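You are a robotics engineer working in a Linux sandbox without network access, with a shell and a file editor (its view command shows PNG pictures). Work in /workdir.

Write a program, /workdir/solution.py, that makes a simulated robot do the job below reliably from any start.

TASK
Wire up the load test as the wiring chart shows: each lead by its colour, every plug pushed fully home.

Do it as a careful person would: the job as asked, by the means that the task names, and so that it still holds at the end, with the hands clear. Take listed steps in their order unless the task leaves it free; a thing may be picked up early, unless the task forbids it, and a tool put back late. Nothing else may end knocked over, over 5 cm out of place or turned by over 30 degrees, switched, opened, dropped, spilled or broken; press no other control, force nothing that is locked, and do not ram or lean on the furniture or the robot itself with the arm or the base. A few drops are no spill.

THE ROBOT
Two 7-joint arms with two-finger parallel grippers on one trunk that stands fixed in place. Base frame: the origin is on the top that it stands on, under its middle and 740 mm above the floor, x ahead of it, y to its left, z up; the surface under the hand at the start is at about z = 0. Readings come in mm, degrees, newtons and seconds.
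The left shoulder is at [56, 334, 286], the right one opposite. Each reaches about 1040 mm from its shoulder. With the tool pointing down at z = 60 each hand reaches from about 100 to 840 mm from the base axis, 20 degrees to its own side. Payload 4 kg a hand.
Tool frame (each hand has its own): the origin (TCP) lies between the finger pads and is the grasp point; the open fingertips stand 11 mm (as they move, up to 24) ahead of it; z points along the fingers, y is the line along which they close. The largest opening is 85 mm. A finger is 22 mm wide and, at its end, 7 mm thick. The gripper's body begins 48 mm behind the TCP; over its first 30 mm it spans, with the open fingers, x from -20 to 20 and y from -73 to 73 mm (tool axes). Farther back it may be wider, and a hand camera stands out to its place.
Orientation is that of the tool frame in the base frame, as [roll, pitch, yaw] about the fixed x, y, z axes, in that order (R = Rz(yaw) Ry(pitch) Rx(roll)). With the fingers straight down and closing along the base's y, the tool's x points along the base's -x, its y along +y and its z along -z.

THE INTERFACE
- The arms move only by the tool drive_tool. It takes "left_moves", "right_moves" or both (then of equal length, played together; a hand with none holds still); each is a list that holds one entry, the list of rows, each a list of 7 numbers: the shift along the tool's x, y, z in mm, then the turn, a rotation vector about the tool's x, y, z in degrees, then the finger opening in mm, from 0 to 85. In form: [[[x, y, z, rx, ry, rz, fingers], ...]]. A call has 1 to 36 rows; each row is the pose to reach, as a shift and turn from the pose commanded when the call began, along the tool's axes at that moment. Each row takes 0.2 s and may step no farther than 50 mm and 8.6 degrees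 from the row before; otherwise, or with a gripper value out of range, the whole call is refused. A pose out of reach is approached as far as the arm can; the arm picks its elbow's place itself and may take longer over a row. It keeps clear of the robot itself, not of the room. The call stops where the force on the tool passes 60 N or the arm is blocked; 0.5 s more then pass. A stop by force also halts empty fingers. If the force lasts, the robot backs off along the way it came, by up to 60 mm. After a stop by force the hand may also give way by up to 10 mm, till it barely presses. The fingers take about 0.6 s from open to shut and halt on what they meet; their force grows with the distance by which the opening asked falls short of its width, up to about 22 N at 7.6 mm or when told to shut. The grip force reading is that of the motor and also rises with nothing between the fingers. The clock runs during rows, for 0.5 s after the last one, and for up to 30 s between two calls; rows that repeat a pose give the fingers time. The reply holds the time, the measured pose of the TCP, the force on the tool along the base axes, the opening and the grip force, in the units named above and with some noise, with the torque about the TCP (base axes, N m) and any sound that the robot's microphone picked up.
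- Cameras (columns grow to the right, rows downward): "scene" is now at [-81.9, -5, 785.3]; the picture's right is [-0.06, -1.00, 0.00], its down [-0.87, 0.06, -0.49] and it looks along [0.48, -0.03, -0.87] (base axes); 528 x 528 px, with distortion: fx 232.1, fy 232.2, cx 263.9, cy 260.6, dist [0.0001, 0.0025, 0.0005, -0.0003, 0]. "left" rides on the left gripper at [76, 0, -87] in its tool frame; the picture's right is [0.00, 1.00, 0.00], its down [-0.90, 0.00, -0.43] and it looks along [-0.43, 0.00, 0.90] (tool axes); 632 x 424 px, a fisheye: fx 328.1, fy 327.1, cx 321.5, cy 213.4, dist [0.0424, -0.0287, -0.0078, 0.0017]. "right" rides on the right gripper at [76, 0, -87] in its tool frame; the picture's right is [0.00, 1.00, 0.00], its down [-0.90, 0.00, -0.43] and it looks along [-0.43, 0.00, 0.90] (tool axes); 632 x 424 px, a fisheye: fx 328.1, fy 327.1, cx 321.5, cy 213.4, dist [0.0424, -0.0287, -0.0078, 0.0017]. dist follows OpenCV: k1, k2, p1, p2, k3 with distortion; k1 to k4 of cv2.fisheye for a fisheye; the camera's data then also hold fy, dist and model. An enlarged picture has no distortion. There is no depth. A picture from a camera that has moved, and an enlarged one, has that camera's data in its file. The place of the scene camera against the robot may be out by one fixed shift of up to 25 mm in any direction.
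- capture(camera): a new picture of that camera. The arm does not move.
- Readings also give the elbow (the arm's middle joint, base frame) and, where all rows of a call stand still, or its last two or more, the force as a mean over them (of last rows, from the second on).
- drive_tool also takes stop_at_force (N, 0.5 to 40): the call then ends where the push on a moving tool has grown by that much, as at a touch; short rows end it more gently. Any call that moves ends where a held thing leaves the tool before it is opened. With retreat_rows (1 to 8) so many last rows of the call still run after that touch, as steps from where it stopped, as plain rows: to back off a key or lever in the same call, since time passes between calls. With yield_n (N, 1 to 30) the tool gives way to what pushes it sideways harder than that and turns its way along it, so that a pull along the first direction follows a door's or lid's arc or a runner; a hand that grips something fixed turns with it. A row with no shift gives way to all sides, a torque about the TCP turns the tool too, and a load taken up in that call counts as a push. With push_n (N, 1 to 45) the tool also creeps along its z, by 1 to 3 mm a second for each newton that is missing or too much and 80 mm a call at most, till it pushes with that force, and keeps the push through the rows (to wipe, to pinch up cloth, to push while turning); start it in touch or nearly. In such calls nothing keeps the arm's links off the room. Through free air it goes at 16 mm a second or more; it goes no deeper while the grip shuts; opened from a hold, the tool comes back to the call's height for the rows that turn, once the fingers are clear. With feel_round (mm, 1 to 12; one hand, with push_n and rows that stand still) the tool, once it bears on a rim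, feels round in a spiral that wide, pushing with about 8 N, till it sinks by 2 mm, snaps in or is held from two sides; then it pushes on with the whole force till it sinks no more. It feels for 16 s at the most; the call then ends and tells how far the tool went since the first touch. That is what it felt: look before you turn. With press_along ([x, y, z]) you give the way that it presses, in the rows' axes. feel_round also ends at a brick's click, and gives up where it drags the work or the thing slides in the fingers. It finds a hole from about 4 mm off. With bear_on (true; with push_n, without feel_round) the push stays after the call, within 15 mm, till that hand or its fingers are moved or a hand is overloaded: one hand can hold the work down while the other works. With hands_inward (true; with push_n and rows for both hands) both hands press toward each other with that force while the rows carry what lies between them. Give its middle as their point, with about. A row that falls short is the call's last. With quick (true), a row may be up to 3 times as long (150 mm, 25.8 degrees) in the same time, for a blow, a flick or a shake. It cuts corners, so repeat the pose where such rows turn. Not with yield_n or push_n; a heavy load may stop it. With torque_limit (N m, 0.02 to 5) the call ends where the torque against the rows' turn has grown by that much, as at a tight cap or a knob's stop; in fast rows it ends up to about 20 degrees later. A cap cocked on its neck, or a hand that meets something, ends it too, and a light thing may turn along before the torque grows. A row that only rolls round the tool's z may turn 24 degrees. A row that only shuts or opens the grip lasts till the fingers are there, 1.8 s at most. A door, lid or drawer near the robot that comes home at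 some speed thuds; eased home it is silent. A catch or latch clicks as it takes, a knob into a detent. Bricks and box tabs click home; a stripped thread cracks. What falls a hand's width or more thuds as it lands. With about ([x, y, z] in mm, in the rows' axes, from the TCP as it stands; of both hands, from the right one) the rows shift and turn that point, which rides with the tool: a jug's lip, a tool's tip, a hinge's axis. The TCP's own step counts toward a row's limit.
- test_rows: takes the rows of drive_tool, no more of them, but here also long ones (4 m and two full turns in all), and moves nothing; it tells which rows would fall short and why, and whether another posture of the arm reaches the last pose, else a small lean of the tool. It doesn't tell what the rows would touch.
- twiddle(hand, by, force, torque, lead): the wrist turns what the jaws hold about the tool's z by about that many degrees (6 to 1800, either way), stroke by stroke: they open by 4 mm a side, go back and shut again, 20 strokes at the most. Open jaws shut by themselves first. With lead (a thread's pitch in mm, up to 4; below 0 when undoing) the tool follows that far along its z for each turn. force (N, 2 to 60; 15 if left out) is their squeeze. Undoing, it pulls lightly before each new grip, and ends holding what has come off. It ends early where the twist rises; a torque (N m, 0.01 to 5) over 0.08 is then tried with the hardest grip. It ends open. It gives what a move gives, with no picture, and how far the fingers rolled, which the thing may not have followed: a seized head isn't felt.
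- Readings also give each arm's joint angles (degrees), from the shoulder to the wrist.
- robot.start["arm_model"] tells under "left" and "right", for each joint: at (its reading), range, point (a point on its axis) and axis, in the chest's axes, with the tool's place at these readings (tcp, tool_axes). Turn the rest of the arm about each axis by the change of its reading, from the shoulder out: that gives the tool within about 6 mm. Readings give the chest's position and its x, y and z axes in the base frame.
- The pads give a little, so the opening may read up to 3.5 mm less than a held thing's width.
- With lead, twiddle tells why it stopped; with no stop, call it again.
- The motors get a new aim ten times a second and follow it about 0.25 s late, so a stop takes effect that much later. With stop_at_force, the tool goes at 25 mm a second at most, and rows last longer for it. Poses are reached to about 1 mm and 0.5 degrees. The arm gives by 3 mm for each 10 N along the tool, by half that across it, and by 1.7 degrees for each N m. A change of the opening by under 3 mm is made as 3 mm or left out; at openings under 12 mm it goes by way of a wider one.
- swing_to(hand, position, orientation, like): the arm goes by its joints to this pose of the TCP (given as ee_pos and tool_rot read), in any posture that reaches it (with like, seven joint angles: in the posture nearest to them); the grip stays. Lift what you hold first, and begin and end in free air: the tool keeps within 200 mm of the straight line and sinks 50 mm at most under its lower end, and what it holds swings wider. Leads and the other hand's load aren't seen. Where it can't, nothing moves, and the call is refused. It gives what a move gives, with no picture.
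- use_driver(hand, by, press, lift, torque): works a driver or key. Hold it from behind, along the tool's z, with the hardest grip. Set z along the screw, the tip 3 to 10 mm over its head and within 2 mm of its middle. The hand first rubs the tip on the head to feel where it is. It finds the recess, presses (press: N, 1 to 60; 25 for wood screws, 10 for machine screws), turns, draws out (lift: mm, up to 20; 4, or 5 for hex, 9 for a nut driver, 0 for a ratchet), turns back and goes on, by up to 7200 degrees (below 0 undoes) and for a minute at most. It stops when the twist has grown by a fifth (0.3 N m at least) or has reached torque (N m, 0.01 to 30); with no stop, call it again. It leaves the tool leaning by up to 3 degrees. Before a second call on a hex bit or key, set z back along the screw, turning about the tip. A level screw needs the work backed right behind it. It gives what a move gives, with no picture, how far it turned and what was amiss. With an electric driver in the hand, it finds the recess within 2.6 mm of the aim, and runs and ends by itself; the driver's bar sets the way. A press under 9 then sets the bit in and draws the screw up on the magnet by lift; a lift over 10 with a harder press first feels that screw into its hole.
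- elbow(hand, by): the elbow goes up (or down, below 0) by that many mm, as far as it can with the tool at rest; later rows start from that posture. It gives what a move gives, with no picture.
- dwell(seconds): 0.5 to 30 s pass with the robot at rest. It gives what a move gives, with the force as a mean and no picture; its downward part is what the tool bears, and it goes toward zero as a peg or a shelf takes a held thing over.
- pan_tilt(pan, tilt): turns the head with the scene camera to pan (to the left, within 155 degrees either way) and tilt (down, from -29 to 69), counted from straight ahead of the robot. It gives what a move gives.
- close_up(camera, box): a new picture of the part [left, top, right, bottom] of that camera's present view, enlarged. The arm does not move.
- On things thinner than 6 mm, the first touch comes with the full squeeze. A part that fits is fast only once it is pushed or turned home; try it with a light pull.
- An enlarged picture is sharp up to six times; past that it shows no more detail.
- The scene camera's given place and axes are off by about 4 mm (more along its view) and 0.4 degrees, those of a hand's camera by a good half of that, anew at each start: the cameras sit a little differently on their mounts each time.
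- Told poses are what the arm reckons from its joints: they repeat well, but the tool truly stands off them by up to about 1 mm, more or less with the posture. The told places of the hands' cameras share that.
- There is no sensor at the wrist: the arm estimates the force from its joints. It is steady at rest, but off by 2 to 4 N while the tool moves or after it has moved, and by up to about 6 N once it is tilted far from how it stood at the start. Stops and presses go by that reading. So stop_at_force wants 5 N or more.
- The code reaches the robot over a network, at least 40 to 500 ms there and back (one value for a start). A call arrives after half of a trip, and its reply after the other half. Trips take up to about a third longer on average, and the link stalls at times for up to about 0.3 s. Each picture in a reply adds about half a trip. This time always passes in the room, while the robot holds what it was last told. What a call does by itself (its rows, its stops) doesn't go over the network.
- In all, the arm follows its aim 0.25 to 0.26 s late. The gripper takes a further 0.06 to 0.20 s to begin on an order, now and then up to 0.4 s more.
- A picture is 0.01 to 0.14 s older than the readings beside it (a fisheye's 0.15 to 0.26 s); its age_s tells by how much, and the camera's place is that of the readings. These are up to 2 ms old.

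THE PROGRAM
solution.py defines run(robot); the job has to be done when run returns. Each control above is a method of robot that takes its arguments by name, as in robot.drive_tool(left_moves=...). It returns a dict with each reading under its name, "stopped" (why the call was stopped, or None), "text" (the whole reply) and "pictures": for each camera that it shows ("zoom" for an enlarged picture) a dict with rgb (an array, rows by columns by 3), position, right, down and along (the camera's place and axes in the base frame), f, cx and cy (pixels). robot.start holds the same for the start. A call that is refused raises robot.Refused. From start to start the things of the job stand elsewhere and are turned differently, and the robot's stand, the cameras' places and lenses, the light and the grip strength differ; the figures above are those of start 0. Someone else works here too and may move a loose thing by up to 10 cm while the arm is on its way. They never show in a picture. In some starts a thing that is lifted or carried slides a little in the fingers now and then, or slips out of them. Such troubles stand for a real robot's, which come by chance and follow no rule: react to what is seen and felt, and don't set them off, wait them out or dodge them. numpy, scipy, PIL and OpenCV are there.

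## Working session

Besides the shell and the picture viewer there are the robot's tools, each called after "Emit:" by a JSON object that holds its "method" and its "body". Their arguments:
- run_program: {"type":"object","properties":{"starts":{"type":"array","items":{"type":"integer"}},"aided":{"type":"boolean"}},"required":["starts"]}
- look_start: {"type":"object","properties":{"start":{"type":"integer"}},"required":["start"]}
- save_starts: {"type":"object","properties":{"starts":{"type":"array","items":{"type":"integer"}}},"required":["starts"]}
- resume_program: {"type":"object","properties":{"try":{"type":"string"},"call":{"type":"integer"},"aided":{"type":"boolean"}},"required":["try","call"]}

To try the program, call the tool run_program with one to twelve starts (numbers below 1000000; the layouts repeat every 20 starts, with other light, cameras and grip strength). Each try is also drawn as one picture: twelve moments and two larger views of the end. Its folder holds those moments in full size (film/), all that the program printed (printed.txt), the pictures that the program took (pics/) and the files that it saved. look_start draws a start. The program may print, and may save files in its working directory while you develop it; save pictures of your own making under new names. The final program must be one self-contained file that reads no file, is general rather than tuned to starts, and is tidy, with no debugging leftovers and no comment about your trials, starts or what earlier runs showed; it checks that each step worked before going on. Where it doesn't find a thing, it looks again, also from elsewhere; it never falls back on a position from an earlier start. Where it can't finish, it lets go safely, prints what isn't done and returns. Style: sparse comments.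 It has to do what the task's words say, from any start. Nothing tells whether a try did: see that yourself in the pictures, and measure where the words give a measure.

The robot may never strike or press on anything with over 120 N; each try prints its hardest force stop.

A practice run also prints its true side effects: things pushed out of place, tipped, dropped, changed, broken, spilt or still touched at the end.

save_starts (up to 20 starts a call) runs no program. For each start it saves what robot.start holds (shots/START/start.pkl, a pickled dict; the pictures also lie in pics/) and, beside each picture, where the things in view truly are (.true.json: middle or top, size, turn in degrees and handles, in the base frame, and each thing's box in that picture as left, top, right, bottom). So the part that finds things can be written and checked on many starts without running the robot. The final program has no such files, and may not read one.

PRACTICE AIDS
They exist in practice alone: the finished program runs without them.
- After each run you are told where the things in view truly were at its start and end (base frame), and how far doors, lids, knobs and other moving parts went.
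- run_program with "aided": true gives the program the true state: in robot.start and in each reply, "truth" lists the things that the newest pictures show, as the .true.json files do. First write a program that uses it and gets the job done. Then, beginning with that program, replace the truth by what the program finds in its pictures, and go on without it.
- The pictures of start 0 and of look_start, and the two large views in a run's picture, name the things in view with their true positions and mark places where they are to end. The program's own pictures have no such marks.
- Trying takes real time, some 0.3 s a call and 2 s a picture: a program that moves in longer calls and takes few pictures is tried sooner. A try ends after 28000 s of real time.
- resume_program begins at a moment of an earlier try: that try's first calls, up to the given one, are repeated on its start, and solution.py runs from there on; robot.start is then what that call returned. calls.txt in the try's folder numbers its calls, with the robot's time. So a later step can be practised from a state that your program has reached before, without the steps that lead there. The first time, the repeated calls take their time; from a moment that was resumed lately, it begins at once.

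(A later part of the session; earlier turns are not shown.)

```bash
cd /workdir; sed -n 900,1320p dev/sol.py
```

```text
            poses = [self.entry(hold, socket, roll, out) for out in (BODY - 10, STAND_OFF)]
            if ease(arm.side, poses + [self.showing(hold, socket, roll)]) > 3:
                return roll
        return None

    def route(self, plan, grasp, hold):
        """The way up from a grasp, and on to the socket. A plug with a cord across its tail is first slid out from
        under it. With a landing place, the whole lead is lifted clear of the others and its free end set down there."""
        def lean(y):
            return plan.arm.side * np.clip(plan.arm.side * y / 6.5 - 8, -20, 25)

        up = [moved(grasp, SKIM * Z + run * flat(plan.plug.heading)) for run in (0, plan.slide)] if plan.slide else []
        up.append(above(raised([grasp, *up][-1], 45), 90))
        ready = self.showing(hold, plan.socket, plan.roll)
        on = [above(moved(ready, -10 * X), 125), ready]
        if plan.landing is None:
            return up, on
        y = plan.landing[1]
        down = carrying(hold, plan.landing + (75, 0, 400), 0, lean(y) if plan.arm.side * y > 50 else 0)
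        return up + [pose_at((260, y / 2, HANG), 0, 26, lean(y / 2))], [down, above((down + ready) / 2, 310)] + on

    def landing(self, ground, socket):
        """A clear place for a lead's free end, with the cord drawn nearly straight from the socket."""
        other = sum(self.wanting(self.chart[socket])) - socket
        inward = np.sign(self.sockets[other, 1] - self.sockets[socket, 1])
        angle, reach = np.array(list(product(range(-50, 71, 4), range(300, 391, 10)))).T
        places = self.sockets[socket] * (1, 1, 0) + reach[:, None] * flat(180. - inward * angle)
        merit = np.minimum(ground.table.under(ground.room, places), 60) - .15 * abs(reach - 370) - .3 * abs(angle - 35)
        merit -= .4 * np.maximum(abs(places[:, 1] - self.sockets[other, 1]) - 280, 0)
        merit[(places[:, 0] < 65) | (abs(places[:, 1]) > 260)] -= 200
        return places[merit.argmax()], merit.max()

    def workable(self, ground, arm, plug, grips, socket, landing):
        """The cheapest grip with which this arm can take the plug all the way into the socket."""
        tried, trapped = set(), ground.crossed(plug, ground.fixed, -50)
        for cost, grip in grips:
            if grip[:2] in tried:
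                continue
            tried.add(grip[:2])
            grasp = grip.pose(plug)
            hold = hold_of(grasp, plug)
            if ease(arm.side, [grasp, above(raised(grasp, 70), 190)]) < 0:
                continue
            roll = self.roll_for(arm, hold, socket)
            if roll is None:
                continue
            for turned in wrap(grasp[3]) + np.array([0, 360 * arm.side]):
                plug = plug._replace(heading=turned - grip.skew)
                grasp = grip.pose(plug)
                slide = ground.way_out(arm.side, plug, grip) if trapped else 0
                extra = abs(roll) / 30 + max(abs(turned) - 170, 0) / 100 + trapped * (1 + (SLIDE - slide) / 15)
                plan = Plan(cost + extra, arm, plug, grip, socket, roll, slide, landing)
                up, on = self.route(plan, grasp, hold)
                if ease(arm.side, between([grasp, *up, *on], 60, 15)) > 0:
                    return plan
        return None

    def steps_for(self, ground, colour, plugs):
        """Ways to get on with one lead. One that is begun goes first, then those near the units, while they are free."""
        begun, steps, easiest = bool(self.plugged(colour)), [], np.inf
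        for plug in plugs:
            failed = [grip for other, grip in self.setbacks
                      if other.colour == colour and np.linalg.norm(other.at - plug.at) < 25 and grip is not PINCH]
            grips = sorted((cost + sum(2.5 if abs(grip.skew - f.skew) < 15 else 1.5 for f in failed), grip)
                           for cost, grip in ground.grips(plug))
            for arm, socket in product(self.arms, self.wanting(colour)):
                landing, merit = (None, 0) if begun else self.landing(ground, socket)
                plan = self.workable(ground, arm, plug, grips, socket, landing)
                if plan:
                    easiest = min(easiest, plan.cost)
                    urge = -8 if begun else (self.row - plug.at[0]) / 45 - merit / 40
                    steps.append(Step(plan.cost + urge, partial(self.connect, plan)))
        if easiest > 3:
            for cost, do in filter(None, (self.sweep_for(ground, colour, plugs), self.haul_for(ground, colour, plugs))):
                steps.append(Step(cost + 2 * self.tries[colour] - 8 * begun, do))
        return steps

    def sweep_for(self, ground, colour, plugs):
        """A stroke of the fingertips over the table that draws a plug away from the units by its cord."""
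        points, headings = ground.cord(colour)
        points = points[(abs(headings - 90) < 45) & (abs(self.row - points[:, 0] - 62) < 38)]
        away = [np.linalg.norm(points - plug.at, axis=1) for plug in plugs if plug.at[0] > self.row - 80]
        if not away:
            return None
        merit = -abs(np.min(away, axis=0) - 42 - 15 * self.tries[colour]) - .1 * points[:, 0]
        for point in points[np.argsort(-merit)][:100:2]:
            corner = Hold(np.array([-11, 0, -FINGERTIP]), 30)
            start = carrying(corner, np.array([min(point[0] + 10, self.row - 21.5), point[1], 0]), 0)
            end = moved(start, -85 * X)
            path = between([above(moved(start, -16 * X), 190), start, end, above(end, 190)], 20, 10)
            arm = max(self.arms, key=lambda arm: ease(arm.side, path))
            fingers = path[:, None, :3] + box((0, 0, 5), 0, 24, FINGERTIP + 5) @ attitude(*start[3:]).T
            if ease(arm.side, path) > 0 and (ground.table.under(ground.hard[0], fingers) <= fingers[..., 2] + 1).all():
                return Step(-2, partial(self.sweep, arm, colour, start, end))
        return None

    def stretches(self, ground, colour, plugs):
        """Places to pinch a lead's cord as (cost, length of the end beyond, place), best first."""
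        points, headings = ground.cord(colour)
        origin = [*self.sockets[self.plugged(colour)], np.array([self.row - 150, 0, SIDE])][0]
        found = []
        for point, heading in list(zip(points, headings))[::len(points) // 40 + 1]:
            end = min((plug.at - point for plug in plugs), key=np.linalg.norm, default=130 * unit(point - origin))
            spot = Plug(colour, point, heading + 180 * (end @ flat(heading) < 0), 0)
            off = abs(np.linalg.norm(end) - 48) if plugs else 350 - np.linalg.norm(point - origin)
            again = sum(np.linalg.norm(other.at - point) < 20 for other, grip in self.setbacks if grip is PINCH)
            found.append((ground.hindrance(spot, *PINCH.points()) + off / 50 + 2 * again, np.linalg.norm(end), spot))
        return sorted((each for each in found if each[0] < 9), key=lambda each: each[0])

    def haul_for(self, ground, colour, plugs):
        """A way to lift a lead by a free stretch of its cord, and lay the plug next to that stretch in the open."""
        places = grid(self.row * X, X, np.arange(-190, -99, 10.), Y, np.arange(-220, 221, 10.)).reshape(-1, 3)
        side = self.sockets[self.wanting(colour), 1].mean() / 2
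        merit = np.minimum(ground.table.under(ground.room, places), 50) - abs(places[:, 1] - side) / 8
        for cost, length, spot in self.stretches(ground, colour, plugs)[:10]:
            headroom = np.full(len(places), min(length + 70, 200))
            for anchor in self.sockets[self.plugged(colour)]:
                tether = max(np.linalg.norm(spot.at - anchor), LEAD - 1.6 * length) - 60
                slack = tether ** 2 - (np.linalg.norm(places - anchor, axis=1) + 40) ** 2
                headroom = np.minimum(headroom, 60 + np.sign(slack) * np.sqrt(abs(slack)))
            best = (merit + headroom / 4 - 99 * (headroom < 60) - np.linalg.norm(places - spot.at, axis=1) / 30).argmax()
            for heading, flip, arm in product((0, 45, -45, 90, -90), (0, 180, -180), self.arms):
                grasp = PINCH.pose(spot._replace(heading=wrap(spot.heading) + flip))
                lay = pose_at(places[best] - 40 * flat(heading) + 38 * Z, heading + flip, 0)
                top = max(headroom[best], 60)
                way = [raised(grasp, 25), above((3 * grasp + lay) / 4, .7 * top), above(lay, top), lay]
                if ease(arm.side, between([above(grasp, 190), grasp, *way, above(lay, 200)], 60, 15)) > 0:
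                    return Step(cost + 4, partial(self.haul, arm, spot, grasp, way))
        return None

    def next_step(self):
        """Checks the bench as it is now and returns what to do next, or None."""
        views = self.overview()
        self.follow_units()
        table = self.table_in(views, (-30, -520), (int(self.row) + 40, 480))
        for socket in range(len(self.chart)):
            seen = self.stands_in(views, table.white, socket)
            if seen != (socket in self.done):
                if not self.inspect(socket):
                    self.done.discard(socket)
                elif seen and self.tries[socket] < 3:
                    return partial(self.press_again, socket)
        for each in UNITS:
            out = max(self.row - self.sockets[list(each.sockets), 0].min(), 1.5 * abs(self.facing(each.sockets[0])))
            if out > (18 if self.done.issuperset(each.sockets) else 6) and self.tries[each.name] < 3:
                return partial(self.seat, each)
        ground, plugs = Ground(table, self), self.loose_plugs(table)
        for looked_again in (False, True):
            steps = [step for colour in self.unfinished()
                     for step in self.steps_for(ground, colour, [plug for plug in plugs if plug.colour == colour])]
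            note("steps", [(s.do.func.__name__, s.cost) for s in sorted(steps, key=lambda s: s.cost)[:4]])  #dbg
            best = min(steps, key=lambda step: step.cost, default=Step(0, None)).do
            missing = len(self.chart) - len(self.done) - len(plugs)
            if looked_again or not missing or best and best.func != self.haul:
                return best
            plugs = self.search(plugs)

    # ---- doing

    def pick(self, plan):
        """Takes the plug and returns how it lies in the hand, or None."""
        arm, grip, plug = plan.arm, plan.grip, plan.plug
        lookout = raised(grip.pose(plug), 70)
        arm.opening = grip.opening
        plug = arm.reach(above(lookout, 190)) and arm.glide(lookout) and self.look_closely(arm, plug)
        if not plug:
            return None
        grasp = grip.pose(plug)
        arm.glide(raised(grasp, 25))
        if not arm.glide(grasp, step=5, stop_at_force=10) and arm.pose()[2] > grasp[2] + 3:
            note("blocked", arm.pose()[2] - grasp[2])  #dbg
            return None
        for _ in range(3):
            arm.fingers(0)
            if abs(grip.skew) > 15 or arm.reading("finger_gap") > 12.4:
                arm.fingers(18, 0)
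            note("gripped", arm.pose() - grasp, arm.reading("finger_gap"))  #dbg
            if not 11 < arm.reading("finger_gap") < 12.7:
                return None
            hold = hold_of(arm.pose(), plug)
            hold = self.look_at_hold(arm, hold._replace(at=hold.at * (1, 0, 1)), plug.colour, lying_hold)
            if hold is None:
                return None
            if .5 < hold.at[0] < 10:
                return hold
            plug = plug._replace(at=held(arm.pose(), hold))
            arm.fingers(18)
            arm.glide(moved(arm.pose(), (hold.at[0] - np.clip(hold.at[0], 3, 5)) * flat(grasp[3])))
        return None

    def look_closely(self, arm, expected):
        view = arm.look(box(expected.at, 45, 45, 0))
        table = Table([view], expected.at[:2] - 55, expected.at[:2] + 55)
        near = [plug for plug in table.plugs(expected.colour)
                if np.linalg.norm(plug.at - expected.at) < 16 and abs(wrap(plug.heading - expected.heading)) < 25]
        if not near:
            note("not seen", table.plugs(expected.colour))  #dbg
            return None
        at, heading = near[0].at, expected.heading + wrap(near[0].heading - expected.heading)
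        change, cover = fit_outline(view, likeness(view.rgb / table.white, expected.colour),
                                    lambda c: (at + c * (1, 1, 0), attitude(heading + c[2])), (1.5, 1.5, 4))
        plug = expected._replace(at=at + change * (1, 1, 0), heading=heading + change[2])
        note("closely", plug.at - expected.at, plug.heading - expected.heading, cover)  #dbg
        overlay(view, plug.at, attitude(plug.heading))  #dbg
        return plug if cover > .55 else None

    def look_at_hold(self, arm, hold, colour, measure):
        pose = arm.pose()
        axes = attitude(*pose[3:]) @ attitude(0, -hold.tilt)
        view = arm.look(held(pose, hold) + box(np.zeros(3), 32, 14, 10) @ axes.T)
        keep(dict(pose=pose, picture=view.picture, position=view.position, hold=tuple(hold), colour=colour, lying=measure is lying_hold))  #dbg
        seen = measure(view, pose, hold, colour)  #dbg
        overlay(view, held(pose, seen or hold), attitude(*pose[3:]) @ attitude(0, -(seen or hold).tilt))  #dbg
        return seen  #dbg
        return measure(view, pose, hold, colour)

    def look_at_socket(self, arm, socket):
        """The socket's middle as this hand's camera has it, or None."""
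        view = arm.look(box(self.sockets[socket], 1, 26, 26))
        step = .25
        span = np.arange(-24, 24, step)
        places = grid(self.sockets[socket], Z, span, flat(self.facing(socket) + 90), span)
        metal = np.log(np.maximum(view.sample(places).min(-1), 0) + 10)
        rim = [ring_match(metal, step, [(2.7, 3.2, 1), (*band, -1)]) for band in ((-1, 2.1), (3.9, 5.5))]
        score = np.minimum(*rim) + .5 * ring_scores(view, places, step)[socket % 2]
        score[np.linalg.norm(places - self.sockets[socket], axis=-1) > 13] = -1
        best = np.unravel_index(score.argmax(), score.shape)
        note("ring", socket, places[best] - self.sockets[socket], score[best])  #dbg
        height = SOCKET_Z + np.clip(places[best][2] - SOCKET_Z, -1.5, 1.5)
        return view.slide(places[best], Z, height) if score[best] > .35 else None

    def push_home(self, plan, hold):
        """Lines the plug up by eye and pushes it in. Returns whether it snapped, and its hold if it stayed out."""
        arm, socket = plan.arm, plan.socket
        heading = self.facing(socket)
        way = flat(heading)

        def short():
            return (hole - held(arm.pose(), hold)) @ way - BODY

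        for attempt in range(3):
            if attempt:
                arm.glide(self.showing(hold, socket, plan.roll), step=10)
            seen = arm.holding() and self.look_at_hold(arm, hold, plan.plug.colour, carried_hold)
            if not (seen and -1 < seen.tilt < 36 and -4 < seen.at[0] < 13):
                break
            hold = leaning(seen, max(seen.tilt, 7))  # keeps the gripper's body off the unit
            arm.glide(self.entry(hold._replace(tilt=17), socket, plan.roll, STAND_OFF, 2), step=10)
            hole = self.look_at_socket(arm, socket)
            if hole is None:
                break
            for out in (TIP + 11, TIP + 8):
                arm.glide(carrying(hold, hole - out * way, heading, plan.roll), step=10)
            self.snapped = False
            arm.press(32 * way, 11)
            note("pushed", 11, self.snapped, short())  #dbg
            if RIM - 3 < short() <= RIM:
                arm.press(32 * way, 18)
                note("pushed", 18, self.snapped, short())  #dbg
            if short() > RIM - 3 and not self.snapped:
                arm.bear(way, 9, feel_round=5 + attempt)
                note("felt", short())  #dbg
            stuck = short()
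            if stuck < RIM:
                return self.drive_in(arm, hole, way, short), None
            arm.glide(moved(arm.pose(), (min(stuck, 16) - 30) * way), step=5)
            # The camera tells least about depth; the touch on the rim makes up for it.
            sight = unit(hold.at - arm.lens_at)
            error = np.clip(stuck - TIP + BODY, -6, 6) / (sight @ attitude(0, -hold.tilt)[:, 0])
            hold = hold._replace(at=hold.at + error * sight)
        return False, hold

    def drive_in(self, arm, hole, way, short=lambda: 0):
        """Pushes a plug that is in its socket till it snaps. A stiff one is rocked, and gripped anew."""
        phase = np.linspace(0, 4 * np.pi, 21)[1:, None]
        rocking = np.sin(phase / 4) * (4 * np.sin(phase) * np.cross(Z, way) + 2 * np.cos(phase) * Z)
        for force in (24, 34):
            if force > 24 and arm.holding() and not self.snapped:
                arm.fingers(16, 0)
            if arm.holding() and not self.snapped:
                arm.press((force + 10) * way, force)
                note("pushed", force, self.snapped, short())  #dbg
            if arm.holding() and not self.snapped:
                arm.bear(way, force + 4, rocking, hole)
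                note("pushed", force + 4, self.snapped, short())  #dbg
        return self.snapped

    def set_down(self, arm, hold):
        """Lays a plug that is still in the hand on the table, away from the units."""
        here = arm.pose()
        down = carrying(hold, np.array([self.row - 120, np.clip(here[1], -230, 230), SIDE + 3]), here[3])
        arm.glide(above(here, 60), above(down, max(here[2] - 50, 60)), above(down, 50), step=20)
        arm.glide(down, step=5, stop_at_force=8)

    def connect(self, plan):
        arm, home = plan.arm, False
        note("PLAN", arm.name, plan.plug, plan.grip, plan.socket, plan.roll, plan.landing, "slide", plan.slide, plan.cost)  #dbg
        hold = self.pick(plan)
        if hold:
            up, on = self.route(plan, arm.pose(), hold)
            if arm.glide(*up, step=20, stop_at_force=12) and arm.glide(*on, step=20):
                home, hold = self.push_home(plan, hold)
            else: note("hooked", arm.pose(), self.state["stopped"])  #dbg
            if hold and arm.holding():
                self.set_down(arm, hold)
        if home:
            self.done.add(plan.socket)
        else:
            note("FAILED")  #dbg
            self.setbacks.append((plan.plug, plan.grip))
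        arm.let_go()

    def press_again(self, socket):
        """Pushes home a plug that stands in its socket without having been heard to snap in."""
        note("AGAIN", socket)  #dbg
        self.tries[socket] += 1
        plug = Plug(None, np.zeros(3), 0., 0)
        hold, way = hold_of(Grip(0, 11, 2.5, .5).pose(plug), plug), flat(self.facing(socket))
        for arm in self.arms:
            roll = self.roll_for(arm, hold, socket)
            if roll is not None:
                break
        grasp = self.entry(hold, socket, roll or 0, BODY + 5)
        arm.opening, self.snapped = 24, False
        if (arm.reach(raised(grasp, 150)) and arm.glide(raised(grasp, 30))
                and arm.glide(grasp, step=5, stop_at_force=10)):
            arm.fingers(0)
            if self.drive_in(arm, self.sockets[socket], way) or arm.holding():
                self.done.add(socket)
        arm.let_go()

    def seat(self, each):
        """Eases a unit that stands out of the row back to the rail, which then takes the push of the plugs."""
        note("SEAT", each.name, self.sockets[list(each.sockets), 0], self.facing(each.sockets[0]))  #dbg
        self.tries[each.name] += 1
        face = self.sockets[list(each.sockets)].mean(0)
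        ways = []
        for arm, tilt, roll in product(self.arms, (30, 22, 15), (0, 15, -15)):
            start = carrying(Hold(11 * X - FINGERTIP * Z, tilt), np.array([face[0] - 18, face[1], 56]), 0, roll)
            path = [above(moved(start, -15 * X), 210), moved(start, 25 * Z), start]
            ways.append((min(ease(arm.side, between([path[0], *path], 40, 10)), 15) - abs(roll) / 5, arm, path))
        _, arm, path = max(ways, key=lambda way: way[0])
        if arm.reach(path[0]):
            arm.fingers(0)
            if arm.glide(*path[1:], step=20, stop_at_force=10):
                arm.press((self.row - face[0] + 58) * X, 40)
                arm.glide(moved(arm.pose(), (-20, 0, 25)))
        arm.let_go()

    def sweep(self, arm, colour, start, end):
        note("SWEEP", arm.name, colour, start, end[0])  #dbg
        self.tries[colour] += 1
        arm.opening = 8
        near = moved(start, (-16, 0, 28))
        if arm.reach(above(near, 190)) and arm.glide(near):
            arm.glide(moved(start, (-1, 0, 10)), start, step=5, stop_at_force=8)
            arm.glide(end, step=5, stop_at_force=9)
            arm.glide(moved(arm.pose(), (8, 0, 40)))
        arm.let_go()

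    def haul(self, arm, spot, grasp, way):
        note("HAUL", arm.name, spot.colour, grasp, way[-1])  #dbg
        self.tries[spot.colour] += 1
        self.setbacks.append((spot, PINCH))
        arm.opening = PINCH.opening
        if arm.reach(above(grasp, 190)) and arm.glide(way[0]):
            arm.glide(grasp, step=5, stop_at_force=8)
            arm.fingers(0)
            note("pinched", arm.pose()[2], arm.reading("finger_gap"))  #dbg
            if .5 < arm.reading("finger_gap") < 6 and not arm.glide(*way, step=20, stop_at_force=12):
                note("hooked", arm.pose(), self.state["stopped"])  #dbg
                arm.glide(np.r_[arm.pose()[:2], way[-1][2], arm.pose()[3:]], step=10, stop_at_force=10)
        arm.let_go()

    def prepare(self):
        for arm in self.arms:
            here = arm.pose()
            arm.glide(np.r_[min(here[0], 420), here[1], 420, here[3:]])
            arm.park()
            arm.calibrate()
        if not self.find_sockets():
            return "the sockets were not found, so nothing is wired"
        return None if self.find_chart() else "the chart could not be read, so nothing is wired"

    def wire(self):
        for turn in range(len(self.chart) + PATIENCE, -1, -1):
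            checkpoint(self)  #dbg
            try:
                step = self.next_step()
                if not step or not turn:
                    break
                step()
            except self.robot.Refused as why:
                print(f"A move was refused: {why}")
                self.withdraw()
        return "; ".join(f"the {self.chart[socket]} lead is not in the {each.name}"
                         for each in UNITS for socket in each.sockets if socket not in self.done)

    def withdraw(self):
        """Lowers what a hand still holds, and takes both hands away."""
        for arm in self.arms:
            with suppress(self.robot.Refused):
                if arm.holding():
                    self.set_down(arm, Hold((SIDE - FINGERTIP) * Z, 11))
                arm.let_go()


def run(robot):
    cell = Cell(robot)
    try:
        left = cell.prepare() or cell.wire()
    except robot.Refused as why:
        cell.withdraw()
        left = f"nothing is wired, as a move was refused ({why})"
    print(f"Not done: {left}." if left else "All ten plugs are home.")
```

```bash
cd /workdir; cat dev/dbg.py; cat dev/ed.py dev/load.py dev/util.py; cat dev/brief.py; cat dev/t16.py; ls runs | tail -30
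```

```text
import time, json, pickle, cv2, numpy as np
LOG=[None]; CALLS=[0]; T0=time.time(); LAST={}
def fmt(v):
    if isinstance(v,np.ndarray) and v.ndim==0: v=float(v)
    if isinstance(v,np.ndarray): return '['+' '.join(fmt(x) for x in v)+']'
    if isinstance(v,(float,np.floating)): return '%.2f'%v if abs(v)<1 else '%.1f'%v
    if isinstance(v,(list,tuple)): return '('+' '.join(fmt(x) for x in v)+')'
    return str(v)
def note(*a):
    with open('log.txt','a') as f: f.write('%03d '%CALLS[0]+' '.join(fmt(x) for x in a)+'\n')
def overlay(view,at,axes):
    import sys
    sol=LAST['mod']; m=sol['outline'](view,at,axes); im=np.uint8(view.rgb).copy()
    cs,_=cv2.findContours(m,cv2.RETR_EXTERNAL,cv2.CHAIN_APPROX_NONE); cv2.drawContours(im,cs,-1,(255,0,255),1)
    cv2.circle(im,tuple(int(v) for v in view.project(at+30*axes[:,0])),3,(0,255,255),-1)
    cv2.imwrite('o%03d.jpg'%CALLS[0],im[:,:,::-1])
    T=LAST.get('truth')
    if T:
        P=[np.array(t['centre']) for t in T if 'plug' in t['name']]
        if P: c=at+3*axes[:,0]; t=min((t for t in T if 'plug' in t['name']),key=lambda t:np.linalg.norm(t['centre']-c)); note('   err',c-t['centre'],'pitch',round(float(abs(np.degrees(np.arcsin(axes[2,0]))))),abs(90-t['tilt']))
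def snapshot(table,plugs):
    im=np.uint8(np.clip(table.rgb*150,0,255)).copy()
    for p in plugs:
        a=(p.at[:2]-table.low)[::-1]; d=np.array([np.sin(np.radians(p.heading)),np.cos(np.radians(p.heading))])
        cv2.line(im,tuple(int(v) for v in a+18*d),tuple(int(v) for v in a+40*d),(255,0,255),1)
    cv2.imwrite('t%03d.jpg'%CALLS[0],im[::-1,::-1,::-1])
def keep(d):
    d['truth']=LAST.get('truth'); pickle.dump(d,open('k%03d.pkl'%CALLS[0],'wb'))
def checkpoint(c):
    D={k:v for k,v in c.__dict__.items() if k not in('robot','arms','eye','state','setbacks')}
    D['setbacks']=[(tuple(p),tuple(g)) for p,g in c.setbacks]
    pickle.dump(dict(D=D,eye=(c.eye.picture,c.eye.position),state={k:v for k,v in c.state.items() if k not in('pictures','truth')},
        arms=[{k:v for k,v in a.__dict__.items() if k!='cell'} for a in c.arms]),open('c%03d.pkl'%CALLS[0],'wb'))
def restore(ns,robot,path):
    d=pickle.load(open(path,'rb')); c=object.__new__(ns['Cell']); c.__dict__.update(d['D']); c.robot=robot; c.state=d['state']
    c.setbacks=[(ns['Plug'](*p),ns['PINCH'] if tuple(g)==(0,0,0,0) else ns['Grip'](*g)) for p,g in c.setbacks]
    c.eye=ns['View'](d['eye'][0]); c.eye.position=d['eye'][1]; c.arms=[]
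    for a in d['arms']:
        arm=object.__new__(ns['Arm']); arm.__dict__.update(a); arm.cell=c; c.arms.append(arm)
    if 'tries' not in d['D']:
        c.tries=ns['Counter'](); c.surveyed=c.sockets.copy(); c.row=np.percentile(c.sockets[:,0],80); c.tops=None
    CALLS[0]=int(path[-7:-4]); return c
def film(cell):
    pass
class Proxy:
    def __init__(s,r): s._r=r; s.start=r.start; s.Refused=r.Refused
    def __getattr__(s,name):
        f=getattr(s._r,name)
        def call(**kw):
            CALLS[0]+=1
            r=f(**kw)
            h=kw.get('hand') or ('left' if 'left_moves' in kw else 'right' if 'right_moves' in kw else None)
            T=r.get('truth')
            if T is not None and name in('close_up','capture'): LAST['truth']=T['things'] if isinstance(T,dict) else T
            if h:
                extra=[l[:170] for l in r['text'].split('\n') if not l.startswith(('clock','left_','right_','chest','head','left joints','right joints'))]
                o={k:v for k,v in kw.items() if k in('stop_at_force','push_n','feel_round')}
                with open('moves.txt','a') as g: g.write('%03d %.0f %s %s %s F%s g%.1f q%s el%s %s %s\n'%(CALLS[0],r['clock'],name[:5],h[0],fmt(np.array(r[h+'_ee_pos'])),fmt(np.array(r[h+'_wrist_force'])),r[h+'_finger_gap'],np.int32(r[h+'_joint angles']),np.int32(r[h+'_elbow']),o or '',extra or ''))
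            return r
        return call
def launch(robot,path='/workdir/dev/sol.py',entry=None):
    import traceback, shutil
    shutil.copy(path,'sol_used.py')
    ns=dict(note=note,overlay=overlay,snapshot=snapshot,film=film,keep=keep,checkpoint=checkpoint,__name__='sol'); exec(compile(open(path).read(),'sol.py','exec'),ns); LAST['mod']=ns
    try: (entry or (lambda ns,r: ns['run'](r)))(ns,Proxy(robot))
    except Exception: traceback.print_exc(limit=-3); note(traceback.format_exc())
    note('real',time.time()-T0)
def auto(robot,tweak=None):
    if robot.start['clock']<1: return launch(robot)
    import glob
    best=None
    for f in glob.glob('/workdir/runs/*/c[0-9]*.pkl'):
        s=pickle.load(open(f,'rb'))['state']; d=abs(s['clock']-robot.start['clock'])
        if best is None or d<best[0]: best=(d,f)
    note('resume',*best)
    def entry(ns,r):
        c=restore(ns,r,best[1]); c.state={**c.state,**{k:v for k,v in robot.start.items() if k!='pictures'}}
        if tweak: tweak(ns,c)
        print(c.wire())
    launch(robot,entry=entry)
def biased(robot,biases,limit=99):
    def entry(ns,r):
        f=ns['carried_hold']; n=[0]
        def g(view,pose,hold,colour):
            h=f(view,pose,hold,colour)
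            if h is None: return h
            b=biases[n[0]%len(biases)]; n[0]+=1; note('bias',b)
            level=ns['attitude'](0,-h.tilt); tilt=h.tilt+b[0]
            tip=h.at+level@(30,0,b[1])
            return ns['Hold'](tip-30*ns['attitude'](0,-tilt)[:,0],tilt)
        ns['carried_hold']=g
        ns['PATIENCE']=limit-10
        ns['run'](r)
    launch(robot,entry=entry)
class Ed:
    def __init__(s,p='/workdir/dev/sol.py'): s.p=p; s.s=open(p).read()
    def rep(s,a,b,n=1):
        assert s.s.count(a)==n,(a,s.s.count(a)); s.s=s.s.replace(a,b)
    def cut(s,a,b,new):
        i=s.s.index(a); j=s.s.index(b,i) if b else len(s.s); s.s=s.s[:i]+new+s.s[j:]
    def save(s): compile(s.s,s.p,'exec'); open(s.p,'w').write(s.s)
import sys; sys.path.insert(0,'/workdir/dev')
import dbg
def quiet(*a,**k): pass
def module(note=quiet,overlay=quiet):
    ns=dict(note=note,overlay=overlay,snapshot=quiet,film=quiet,keep=quiet,checkpoint=quiet,__name__='sol'); exec(compile(open('/workdir/dev/sol.py').read(),'/workdir/dev/sol.py','exec'),ns); dbg.LAST['mod']=ns; return ns
def say(*a): print(' '.join(dbg.fmt(x) for x in a))
import json, cv2, numpy as np
def load(path):
    path=path.replace('.png','').replace('.json','')
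    c=json.load(open(path+'.json'))
    for k in ('position','right','down','along','dist'):
        if k in c: c[k]=np.array(c[k],float)
    c['rgb']=cv2.imread(path+'.png')[:,:,::-1].copy()
    return c
def project(c,P):
    d=np.asarray(P,float)-c['position']
    x,y,z=d@c['right'],d@c['down'],d@c['along']
    a,b=x/z,y/z; m=c.get('model')
    if m=='fisheye':
        r=np.hypot(x,y)+1e-9; t=np.arctan2(r,z); k=c['dist']
        s=t*(1+k[0]*t**2+k[1]*t**4+k[2]*t**6+k[3]*t**8)/r; a,b=x*s,y*s
    elif m=='radial':
        k=c['dist']; r2=a*a+b*b; s=1+k[0]*r2+k[1]*r2**2+k[4]*r2**3
        a,b=a*s+2*k[2]*a*b+k[3]*(r2+2*a*a), b*s+k[2]*(r2+2*b*b)+2*k[3]*a*b
    return np.stack([c['f']*a+c['cx'],c.get('fy',c['f'])*b+c['cy']],-1)
def warp(c,o,u,v,nu,nv,step):
    j,i=np.meshgrid(np.arange(nu),np.arange(nv))
    P=np.array(o,float)+j[...,None]*step*np.array(u,float)+i[...,None]*step*np.array(v,float)
    q=project(c,P).astype(np.float32)
    return cv2.remap(c['rgb'],q[...,0],q[...,1],cv2.INTER_CUBIC)
def save(p,im): cv2.imwrite(p,np.ascontiguousarray(im[:,:,::-1]))
import sys,re
for run in sys.argv[1:]:
    print('==',run.split('/')[-1]); line=''
    for l in open(run+'/log.txt'):
        if not re.match(r'\d\d\d+ ',l):
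            if 'Error' in l: line+=' '+l.strip()
            continue
        n,k,*r=l.split(); r=' '.join(r) if r else ''
        nums=re.findall(r'-?\d+\.?\d*',r)
        if k=='PLAN':
            if line: print(line)
            m=re.match(r'(\w)\w+ \((\w{3})\w* \[(\S+) (\S+) \S+ (\S+) \S+ \(([^)]*)\) (\d) (\S+) (\S)',r)
            line='%s %s %s(%.0f,%.0f,%.0f) [%s]>%s%s'%(n,m[1],m[2],float(m[3]),float(m[4]),float(m[5]),' '.join('%g'%float(x) for x in m[6].split()),m[7],'' if m[9]=='N' else 'H')
            if float(nums[-2]): line+=' slide'+nums[-2]
            if float(nums[-1])>3: line+=' c'+nums[-1]
        elif k in('SWEEP','HAUL','SEAT','AGAIN'): print(line); line='%s %s %s'%(n,k,re.sub(r'\.\d+','',r)[:62])
        elif k=='gripped' and not 11.6<float(nums[-1])<12.4: line+=' g'+nums[-1]
        elif k=='pinched': line+=' g'+nums[-1]
        elif k=='lying' and (abs(float(nums[0]))>2.5 or float(nums[-1])<.4 or float(nums[1])>.05): line+=' ly%.0f'%float(nums[0])+('/%s/%s'%tuple(nums[1:]) if float(nums[-1])<.4 or float(nums[1])>.05 else '')
        elif k=='hold' and (max(abs(float(x)) for x in nums[:2])>2.5 or abs(float(nums[2]))>7 or float(nums[-1])<.5): line+=' h(%.0f,%.0f,%.0f)/%s'%(*map(float,nums[:3]),nums[-1])
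        elif k=="bias": line+=" B"+r
        elif k=="felt": line+=' f%.0f'%float(nums[0])
        elif k=='pushed': line+=' t%.0f'%float(nums[1]) if nums[0]=='11' and 'True' not in r else ' %s+'%nums[0] if 'True' in r else ' %s:%.0f'%(nums[0],float(nums[1]))
        elif k=='ring' and (float(nums[-1])<.5 or abs(float(nums[3]))>2.5): line+=' ring'+r[1:]
        elif k=='check' and float(nums[1])<.45: line+=' ck%s=%s'%(nums[0],nums[1])
        elif k=='unit' and (max(abs(float(x)) for x in nums[1:])>3 or float(nums[0])<.8): line+=' '+r[:3]+'(%s)'%' '.join('%g'%float(x) for x in nums)
        elif k in('blocked','hooked'): line+=' %s%.0f'%(k,float(nums[0 if k=='blocked' else 2]))
        elif k in('FAILED','not','swing','Traceback','search','inspect'): line+=' '+k
        elif k=='real': line+='\nreal '+r
    print(line)
    for l in open(run+'/moves.txt'):
        if 'leant' in l: print(l[:200])
import sys; sys.path.insert(0,'/workdir/dev')
from load import *
import util,glob,numpy as np,cv2,json,time
S=[]
ns=module(lambda *a:S.append(a)); globals().update({k:v for k,v in ns.items() if k[0]!='_'})
for run in sorted(glob.glob('runs/01[057]*')):
    fs=sorted(glob.glob(run+'/pics/*.png')); i=[k for k,f in enumerate(fs) if 'scene' in f]
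    if len(i)<2: continue
    for j in i[1:]:
        vs=[View(util.load(f)) for f in fs[j+1:j+3]]; S.clear(); t=time.time()
        P=find_pairs(vs,np.arange(240,460,25.))
        print(run[5:],' '.join('%.0f,%.0f:%.2f'%(s[1][0],s[1][1],s[2]) for s in S),end=' | ')
    row=np.median([p[0,0] for p in P])
    for f in fs[j+3:j+5]:
        S.clear(); find_pairs([View(util.load(f))],row+np.arange(-60,61,12.)); print(' '.join('%.0f,%.0f:%.2f'%(s[1][0],s[1][1],s[2]) for s in S),end=' | ')
    print()
015_start67
015_start68
016_start68
017_start82
017_start83
017_start84
017_start85
017_start89
017_start90
017_start91
017_start92
017_start93
017_start94
017_start95
017_start96
018_start84
018_start93
019_start100
019_start101
019_start104
019_start105
019_start106
019_start107
019_start108
019_start109
019_start114
019_start117
019_start118
019_start119
020_start101
```

```bash
cd /workdir; cp dev/sol.py dev/sol_v4.py; python dev/brief.py runs/019_start107 runs/019_start109 runs/019_start114 runs/019_start118 runs/019_start105 | cut -c1-260; cat dev/t17.py; echo ----; cat dev/t18.py
```

```text
== 019_start107

026 SWEEP right green [319 52 26 0 30 0] 234
037 r red(266,229,66) [-10 11 2.5 0.5]>0H ly5 ring [0.02 -3.5 2.8] 1.3 t8 24:6 28+
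062 HAUL right red [125 88 24 -90 0 0] [226 160 38 0 0 0] g2.9
073 SWEEP right red [311 148 26 0 30 0] 226
084 l red(225,185,114) [-10 11 2.5 0.5]>2 ly6 t1 24+
106 l yel(293,-415,-84) [30 24 2.5 0.5]>4H ly5 t4 24+
131 l yel(158,-155,-42) [0 11 2.5 0.5]>6 t1 24+
153 l gre(235,96,90) [-10 11 2.5 0.5]>8H blocked11 FAILED
164 r bla(201,-237,-78) [-10 24 2.5 0.5]>1H ly8 t5 24:2 28+
188 r bla(162,-53,-42) [-20 11 2.5 0.5]>3 ly8 ring [0.00 -3.2 2.8] 1.0 t7 24:7 28+
217 SWEEP left green [319 -209 26 0 30 0] 234
228 l gre(300,-301,-42) [0 11 2.5 0.5]>8H t2 24+
252 l gre(197,-83,60) [0 11 2.5 4.2]>7 slide90 t2 24+
274 l blu(230,-360,-90) [30 11 2.5 0.5]>5H ly3 t3 24+
299 l blu(142,-162,-36) [0 11 2.5 0.5]>9 ring [0.00 8.8 1.0] 0.34 FAILED
319 l blu(245,-236,0) [0 11 2.5 0.5]>9 ring [0.00 8.8 0.75] 0.33 FAILED
339 l blu(244,-236,0) [-20 11 2.5 0.5]>9 ring [0.00 9.0 0.75] 0.32 FAILED
360 l blu(243,-236,0) [20 11 2.5 0.5]>9 c3.8 ring [0.00 8.5 1.5] 0.47 t1 24+
real 2045.8
== 019_start109

036 SEAT load [298 300] 2 loa(0.99 -2 18 1)
047 SWEEP right green [279 103 26 0 30 0] 194 loa(0.99 -2 18 1)
058 r red(252,274,60) [-10 11 2.5 0.5]>0H t2 24+ loa(0.99 -2 18 1)
082 r red(165,69,-24) [0 11 2.5 4.2]>2 t2 24+ loa(0.99 -2 18 1)
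104 SWEEP left green [269 -201 26 0 30 0] 184 loa(0.99 -2 18 1)
115 r bla(149,-183,-90) [0 17 2.5 0.5]>1H t3 24+ loa(0.99 -2 18 1)
138 r bla(161,-34,-48) [-10 11 2.5 0.5]>3 t2 24+ loa(0.99 -2 18 1)
160 r yel(105,-154,-84) [-10 17 2.5 0.5]>6H t4 24+ loa(0.99 -2 18 1)
184 r yel(156,84,24) [-30 11 2.5 0.5]>4 ly4 t2 24+ loa(0.99 -2 18 1)
207 HAUL left blue [185 55 24 90 0 0] [86 -130 38 0 0 0] g2.9 loa(0.99 -2 18 1)
218 l blu(199,-306,-66) [0 11 2.5 4.2]>5H t4 24+ loa(0.99 -2 18 1)
245 l blu(85,-174,-36) [-20 11 2.5 0.5]>9 ly5 hooked112 FAILED loa(0.99 -2 18 1)
263 l blu(194,-229,-18) [0 11 2.5 4.2]>9 ly4 h(-2,-1,-19)/1.1 FAILED loa(0.99 -2 18 1)
281 l blu(190,-231,-6) [-20 11 2.5 4.2]>9 ly5 h(-2,-1,-17)/1.1 FAILED loa(0.99 -2 18 1)
300 l blu(190,-230,-6) [-20 11 2.5 4.2]>9 c5.3 ly6 h(-2,-1,-17)/1.1 FAILED loa(0.99 -2 18 1) search
329 HAUL left blue [147 -108 24 50 0 0] [106 -170 38 0 0 0] g2.4 hooked82 loa(0.99 -2 18 1)
341 l blu(190,-229,-18) [0 17 2.5 0.5]>9 c6.1 ly5 h(-2,-1,-13)/1.1 t11 18:11 f3 24:2 28+ loa(0.98 -3 15 2)
366 l gre(205,-270,-78) [30 11 6 0.5]>8H c3.6 ly4 ly3 hooked130 FAILED loa(0.99 -15 0 13)
388 SEAT load [309 299] -12 loa(0.99 -3 20 7)
399 l gre(194,-232,-42) [0 11 2.5 0.5]>8H ly2/0.29/0.91 FAILED loa(0.99 -3 20 7) search
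422 HAUL left green [159 -197 24 -50 0 0] [156 -50 38 0 0 0] g2.9 loa(0.99 -3 20 7)
433 l gre(227,-63,-18) [0 11 6 0.5]>8H h(1,1,15)/0.71 t4 24+ loa(0.99 -3 20 7)
456 l gre(177,10,78) [0 11 2.5 4.2]>7 ly5 t2 24:2 28+ amm(0.97 0 -4 0) loa(0.99 -3 20 7)
real 2361.5
== 019_start114

028 SWEEP right green [343 34 26 0 30 0] 258
039 r red(310,181,60) [-10 17 2.5 0.5]>2H t4 24:4 28+
063 r red(142,162,42) [0 11 2.5 0.5]>0 g12.4 ly3 t2 24:0 28+
086 SWEEP left green [321 -206 26 0 30 0] 236
097 l gre(312,-319,-42) [0 11 2.5 0.5]>8H t5 24+
121 l gre(155,-90,48) [-10 11 2.5 0.5]>7 t4 24+
143 l blu(293,-402,-72) [10 24 2.5 0.5]>5H ly3 t5 24+
167 l blu(164,-145,6) [-10 11 2.5 0.5]>9 ly3 h(-2,-0,-12)/1.0 FAILED
185 l blu(243,-233,0) [0 11 2.5 0.5]>9 g12.4 ly3 t5 24:4 28+
208 r bla(185,209,84) [-20 11 2.5 0.5]>3H ly4 t5 24+
232 r bla(144,147,48) [0 11 2.5 0.5]>1 ly3 t4 24:2 28+
255 l yel(185,87,84) [0 24 2.5 0.5]>6H slide90 hooked164 FAILED
271 l yel(181,-263,-78) [10 17 2.5 4.2]>6H t4 24+
295 l yel(172,48,48) [10 11 2.5 0.5]>4 t2 24+
real 1783.1
== 019_start118
026 r red(294,-142,-96) [10 17 2.5 0.5]>0H t4 24+
049 r red(168,97,-54) [0 11 2.5 4.2]>2 t4 24+
071 l gre(252,164,120) [0 11 2.5 0.5]>8H t5 24:5 28+
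095 l gre(164,-76,42) [0 11 2.5 4.2]>7 t4 24:2 28+
118 l blu(232,-198,-78) [20 17 2.5 0.5]>5H t6 24+
142 l blu(170,-132,-48) [0 11 2.5 4.2]>9 h(-2,-1,-16)/1.1 FAILED
161 l blu(247,-236,-30) [10 11 2.5 0.5]>9 t5 24+
183 r yel(207,-172,-66) [-10 11 2.5 0.5]>4H t4 24+
206 r yel(171,-92,-36) [-30 11 2.5 0.5]>6 ly6 t4 24+
229 HAUL right black [201 -73 24 -80 0 0] [169 140 38 0 0 0] g2.6
240 r bla(220,128,12) [0 11 2.5 0.5]>1H t6 24+
263 r bla(158,-30,-78) [0 11 2.5 0.5]>3 t4 24+
real 1624.5
== 019_start105

026 SWEEP left green [322 -111 26 0 30 0] 237
037 r red(236,-72,-108) [0 11 2.5 0.5]>0H t4 24+
060 r red(183,84,-60) [0 11 2.5 4.2]>2 ly3 t4 24:3 28+
083 l gre(313,262,84) [-20 24 2.5 0.5]>8H t2 24+
108 l gre(174,-73,30) [20 24 2.5 0.5]>7 not FAILED
117 l gre(172,-73,30) [20 17 2.5 0.5]>7 c3.8 ly5 h(-2,-1,-11)/0.99 t6 24:6 28:2 FAILED
142 l gre(338,-70,6) [0 11 2.5 0.5]>7 t2 24+
164 l yel(214,-298,-84) [20 11 2.5 0.5]>4H t6 24+
189 l yel(193,-83,-36) [-10 11 2.5 4.2]>6 t3 24:1 28+
212 r bla(166,-120,-90) [0 24 2.5 0.5]>1H ly7 t3 24+
235 r bla(167,80,-42) [0 11 2.5 0.5]>3 ly6 h(-2,-3,-3)/0.92 t3 24+
257 r blu(245,177,60) [-10 11 2.5 0.5]>9H slide90 t5 24+
281 l blu(145,-87,66) [0 11 2.5 0.5]>5 t6 24+
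real 1816.7
import sys; sys.path.insert(0,'/workdir/dev')
from load import *
import util,glob,re,numpy as np,cv2,pickle
ns=module(); globals().update({k:v for k,v in ns.items() if k[0]!='_'})
R=[]
for run in sorted(glob.glob('runs/01[79]*')):
    calls=[int(l.split()[0]) for l in open(run+'/calls.txt') if l[0].isdigit() and 'close_up' in l]
    pics=sorted(glob.glob(run+'/pics/*_zoom.png'),key=lambda f:int(f.split('/')[-1].split('_')[0]))
    assert len(calls)==len(pics),(run,len(calls),len(pics)); pic=dict(zip(calls,pics)); lens={}; cur=None; off=0
    for l in open(run+'/log.txt'):
        m=re.match(r'(\d+) (\S+) ?(.*)',l)
        if not m: continue
        n,k,r=int(m[1]),m[2],m[3]; nums=[float(x) for x in re.findall(r'-?\d+\.?\d*',r)]
        off+=k=='swing'
        if k=='lens' and 'nan' not in r: lens[r.split()[0]]=np.array(nums[:3])+nums[3:]
        if k=='PLAN':
            mm=re.match(r'(\w+) \((\w+) \[(\S+) (\S+) \S+ (\S+) \S+ \(([^)]*)\)',r)
            cur=dict(run=run,arm=mm[1],plug=Plug(mm[2],np.array([float(mm[3]),float(mm[4]),6]),float(mm[5]),0),grip=Grip(*map(float,mm[6].split())),out=None)
        elif k in('SWEEP','HAUL','SEAT','AGAIN'): cur=None
        elif cur is None: pass
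        elif k=='closely' and nums[-1]>.55:
            cur['shift']=attitude(*cur['grip'].pose(cur['plug'])[3:])@lens[cur['arm']]
            cur['plug']=cur['plug']._replace(at=cur['plug'].at+nums[:3],heading=cur['plug'].heading+nums[3]); cur['pic']=pic[n-off]; cur['n']=n; R.append(cur)
        elif cur['out'] is None and 'pic' in cur:
            if k=='blocked': cur['out']='blocked'
            elif k=='gripped' and not 11<nums[-1]<12.7: cur['out']='g%.0f'%nums[-1]
            elif k=='lying': cur['out']='foreign' if nums[1]>.08 else 'edge' if nums[2]<.25 else 'ok'
pickle.dump([{**r,'plug':tuple(r['plug']),'grip':tuple(r['grip'])} for r in R],open('/tmp/picks.pkl','wb'))
from collections import Counter
print(len(R),Counter((r['grip'].clear,r['out']) for r in R))
----
import sys; sys.path.insert(0,'/workdir/dev')
from load import *
import util,numpy as np,cv2,pickle
ns=module(); globals().update({k:v for k,v in ns.items() if k[0]!='_'})
R=pickle.load(open('/tmp/picks.pkl','rb')); out=[]
for r in R:
    plug=Plug(*r['plug']); grip=Grip(*r['grip']); v=View(util.load(r['pic']),r['shift'])
    t=Table([v],plug.at[:2]-55,plug.at[:2]+55)
    any_=np.max(list(t.maps.values()),0)>.5
    local=(t.places-plug.at)@attitude(plug.heading); own=(abs(local[...,0]+3)<34)&(abs(local[...,1])<8)
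    h=(t.places-plug.at)@attitude(plug.heading+grip.skew)+grip.back*X
    chan=(h[...,0]>-12)&(h[...,0]<16)&(abs(h[...,1])<grip.opening/2+1)&~own
    under=(h[...,0]>-12)&(h[...,0]<16)&(abs(h[...,1])<grip.opening/2+8)&~own&~chan
    r['c']=(any_&chan).sum(); r['u']=(any_&under).sum()
    if r['c']>5 or r['out']!='ok':
        im=np.uint8(np.clip(v.sample(grid(plug.at,flat(plug.heading+grip.skew),np.arange(-40,40,.5),flat(plug.heading+grip.skew-90),np.arange(-35,35,.5))),0,255))[::-1].copy()
        for s in(-1,1): cv2.rectangle(im,(int(70+s*grip.opening),int(80+2*grip.back-22)),(int(70+s*(grip.opening+14)),int(80+2*grip.back+22)),(255,255,255),1)
        cv2.putText(im,'%s %s'%(r['out'],'hi' if grip.clear>3 else 'lo'),(2,12),0,.45,(255,0,255),1); cv2.putText(im,'%s:%d c%d'%(r['run'].split('start')[1],r['n'],r['c']),(2,155),0,.4,(255,0,255),1); out.append((r['out'],im))
from collections import Counter
print(sorted(Counter((r['grip'][3],'chan' if r['c']>5 else 'under' if r['u']>5 else 'free',r['out']) for r in R).items()))
out=[o[1] for o in sorted(out,key=lambda o:o[0])]; out+=[out[0]*0]*(-len(out)%12)
cv2.imwrite('dev/v.png',np.vstack([np.hstack(out[i:i+12]) for i in range(0,len(out),12)])[:,:,::-1])
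```

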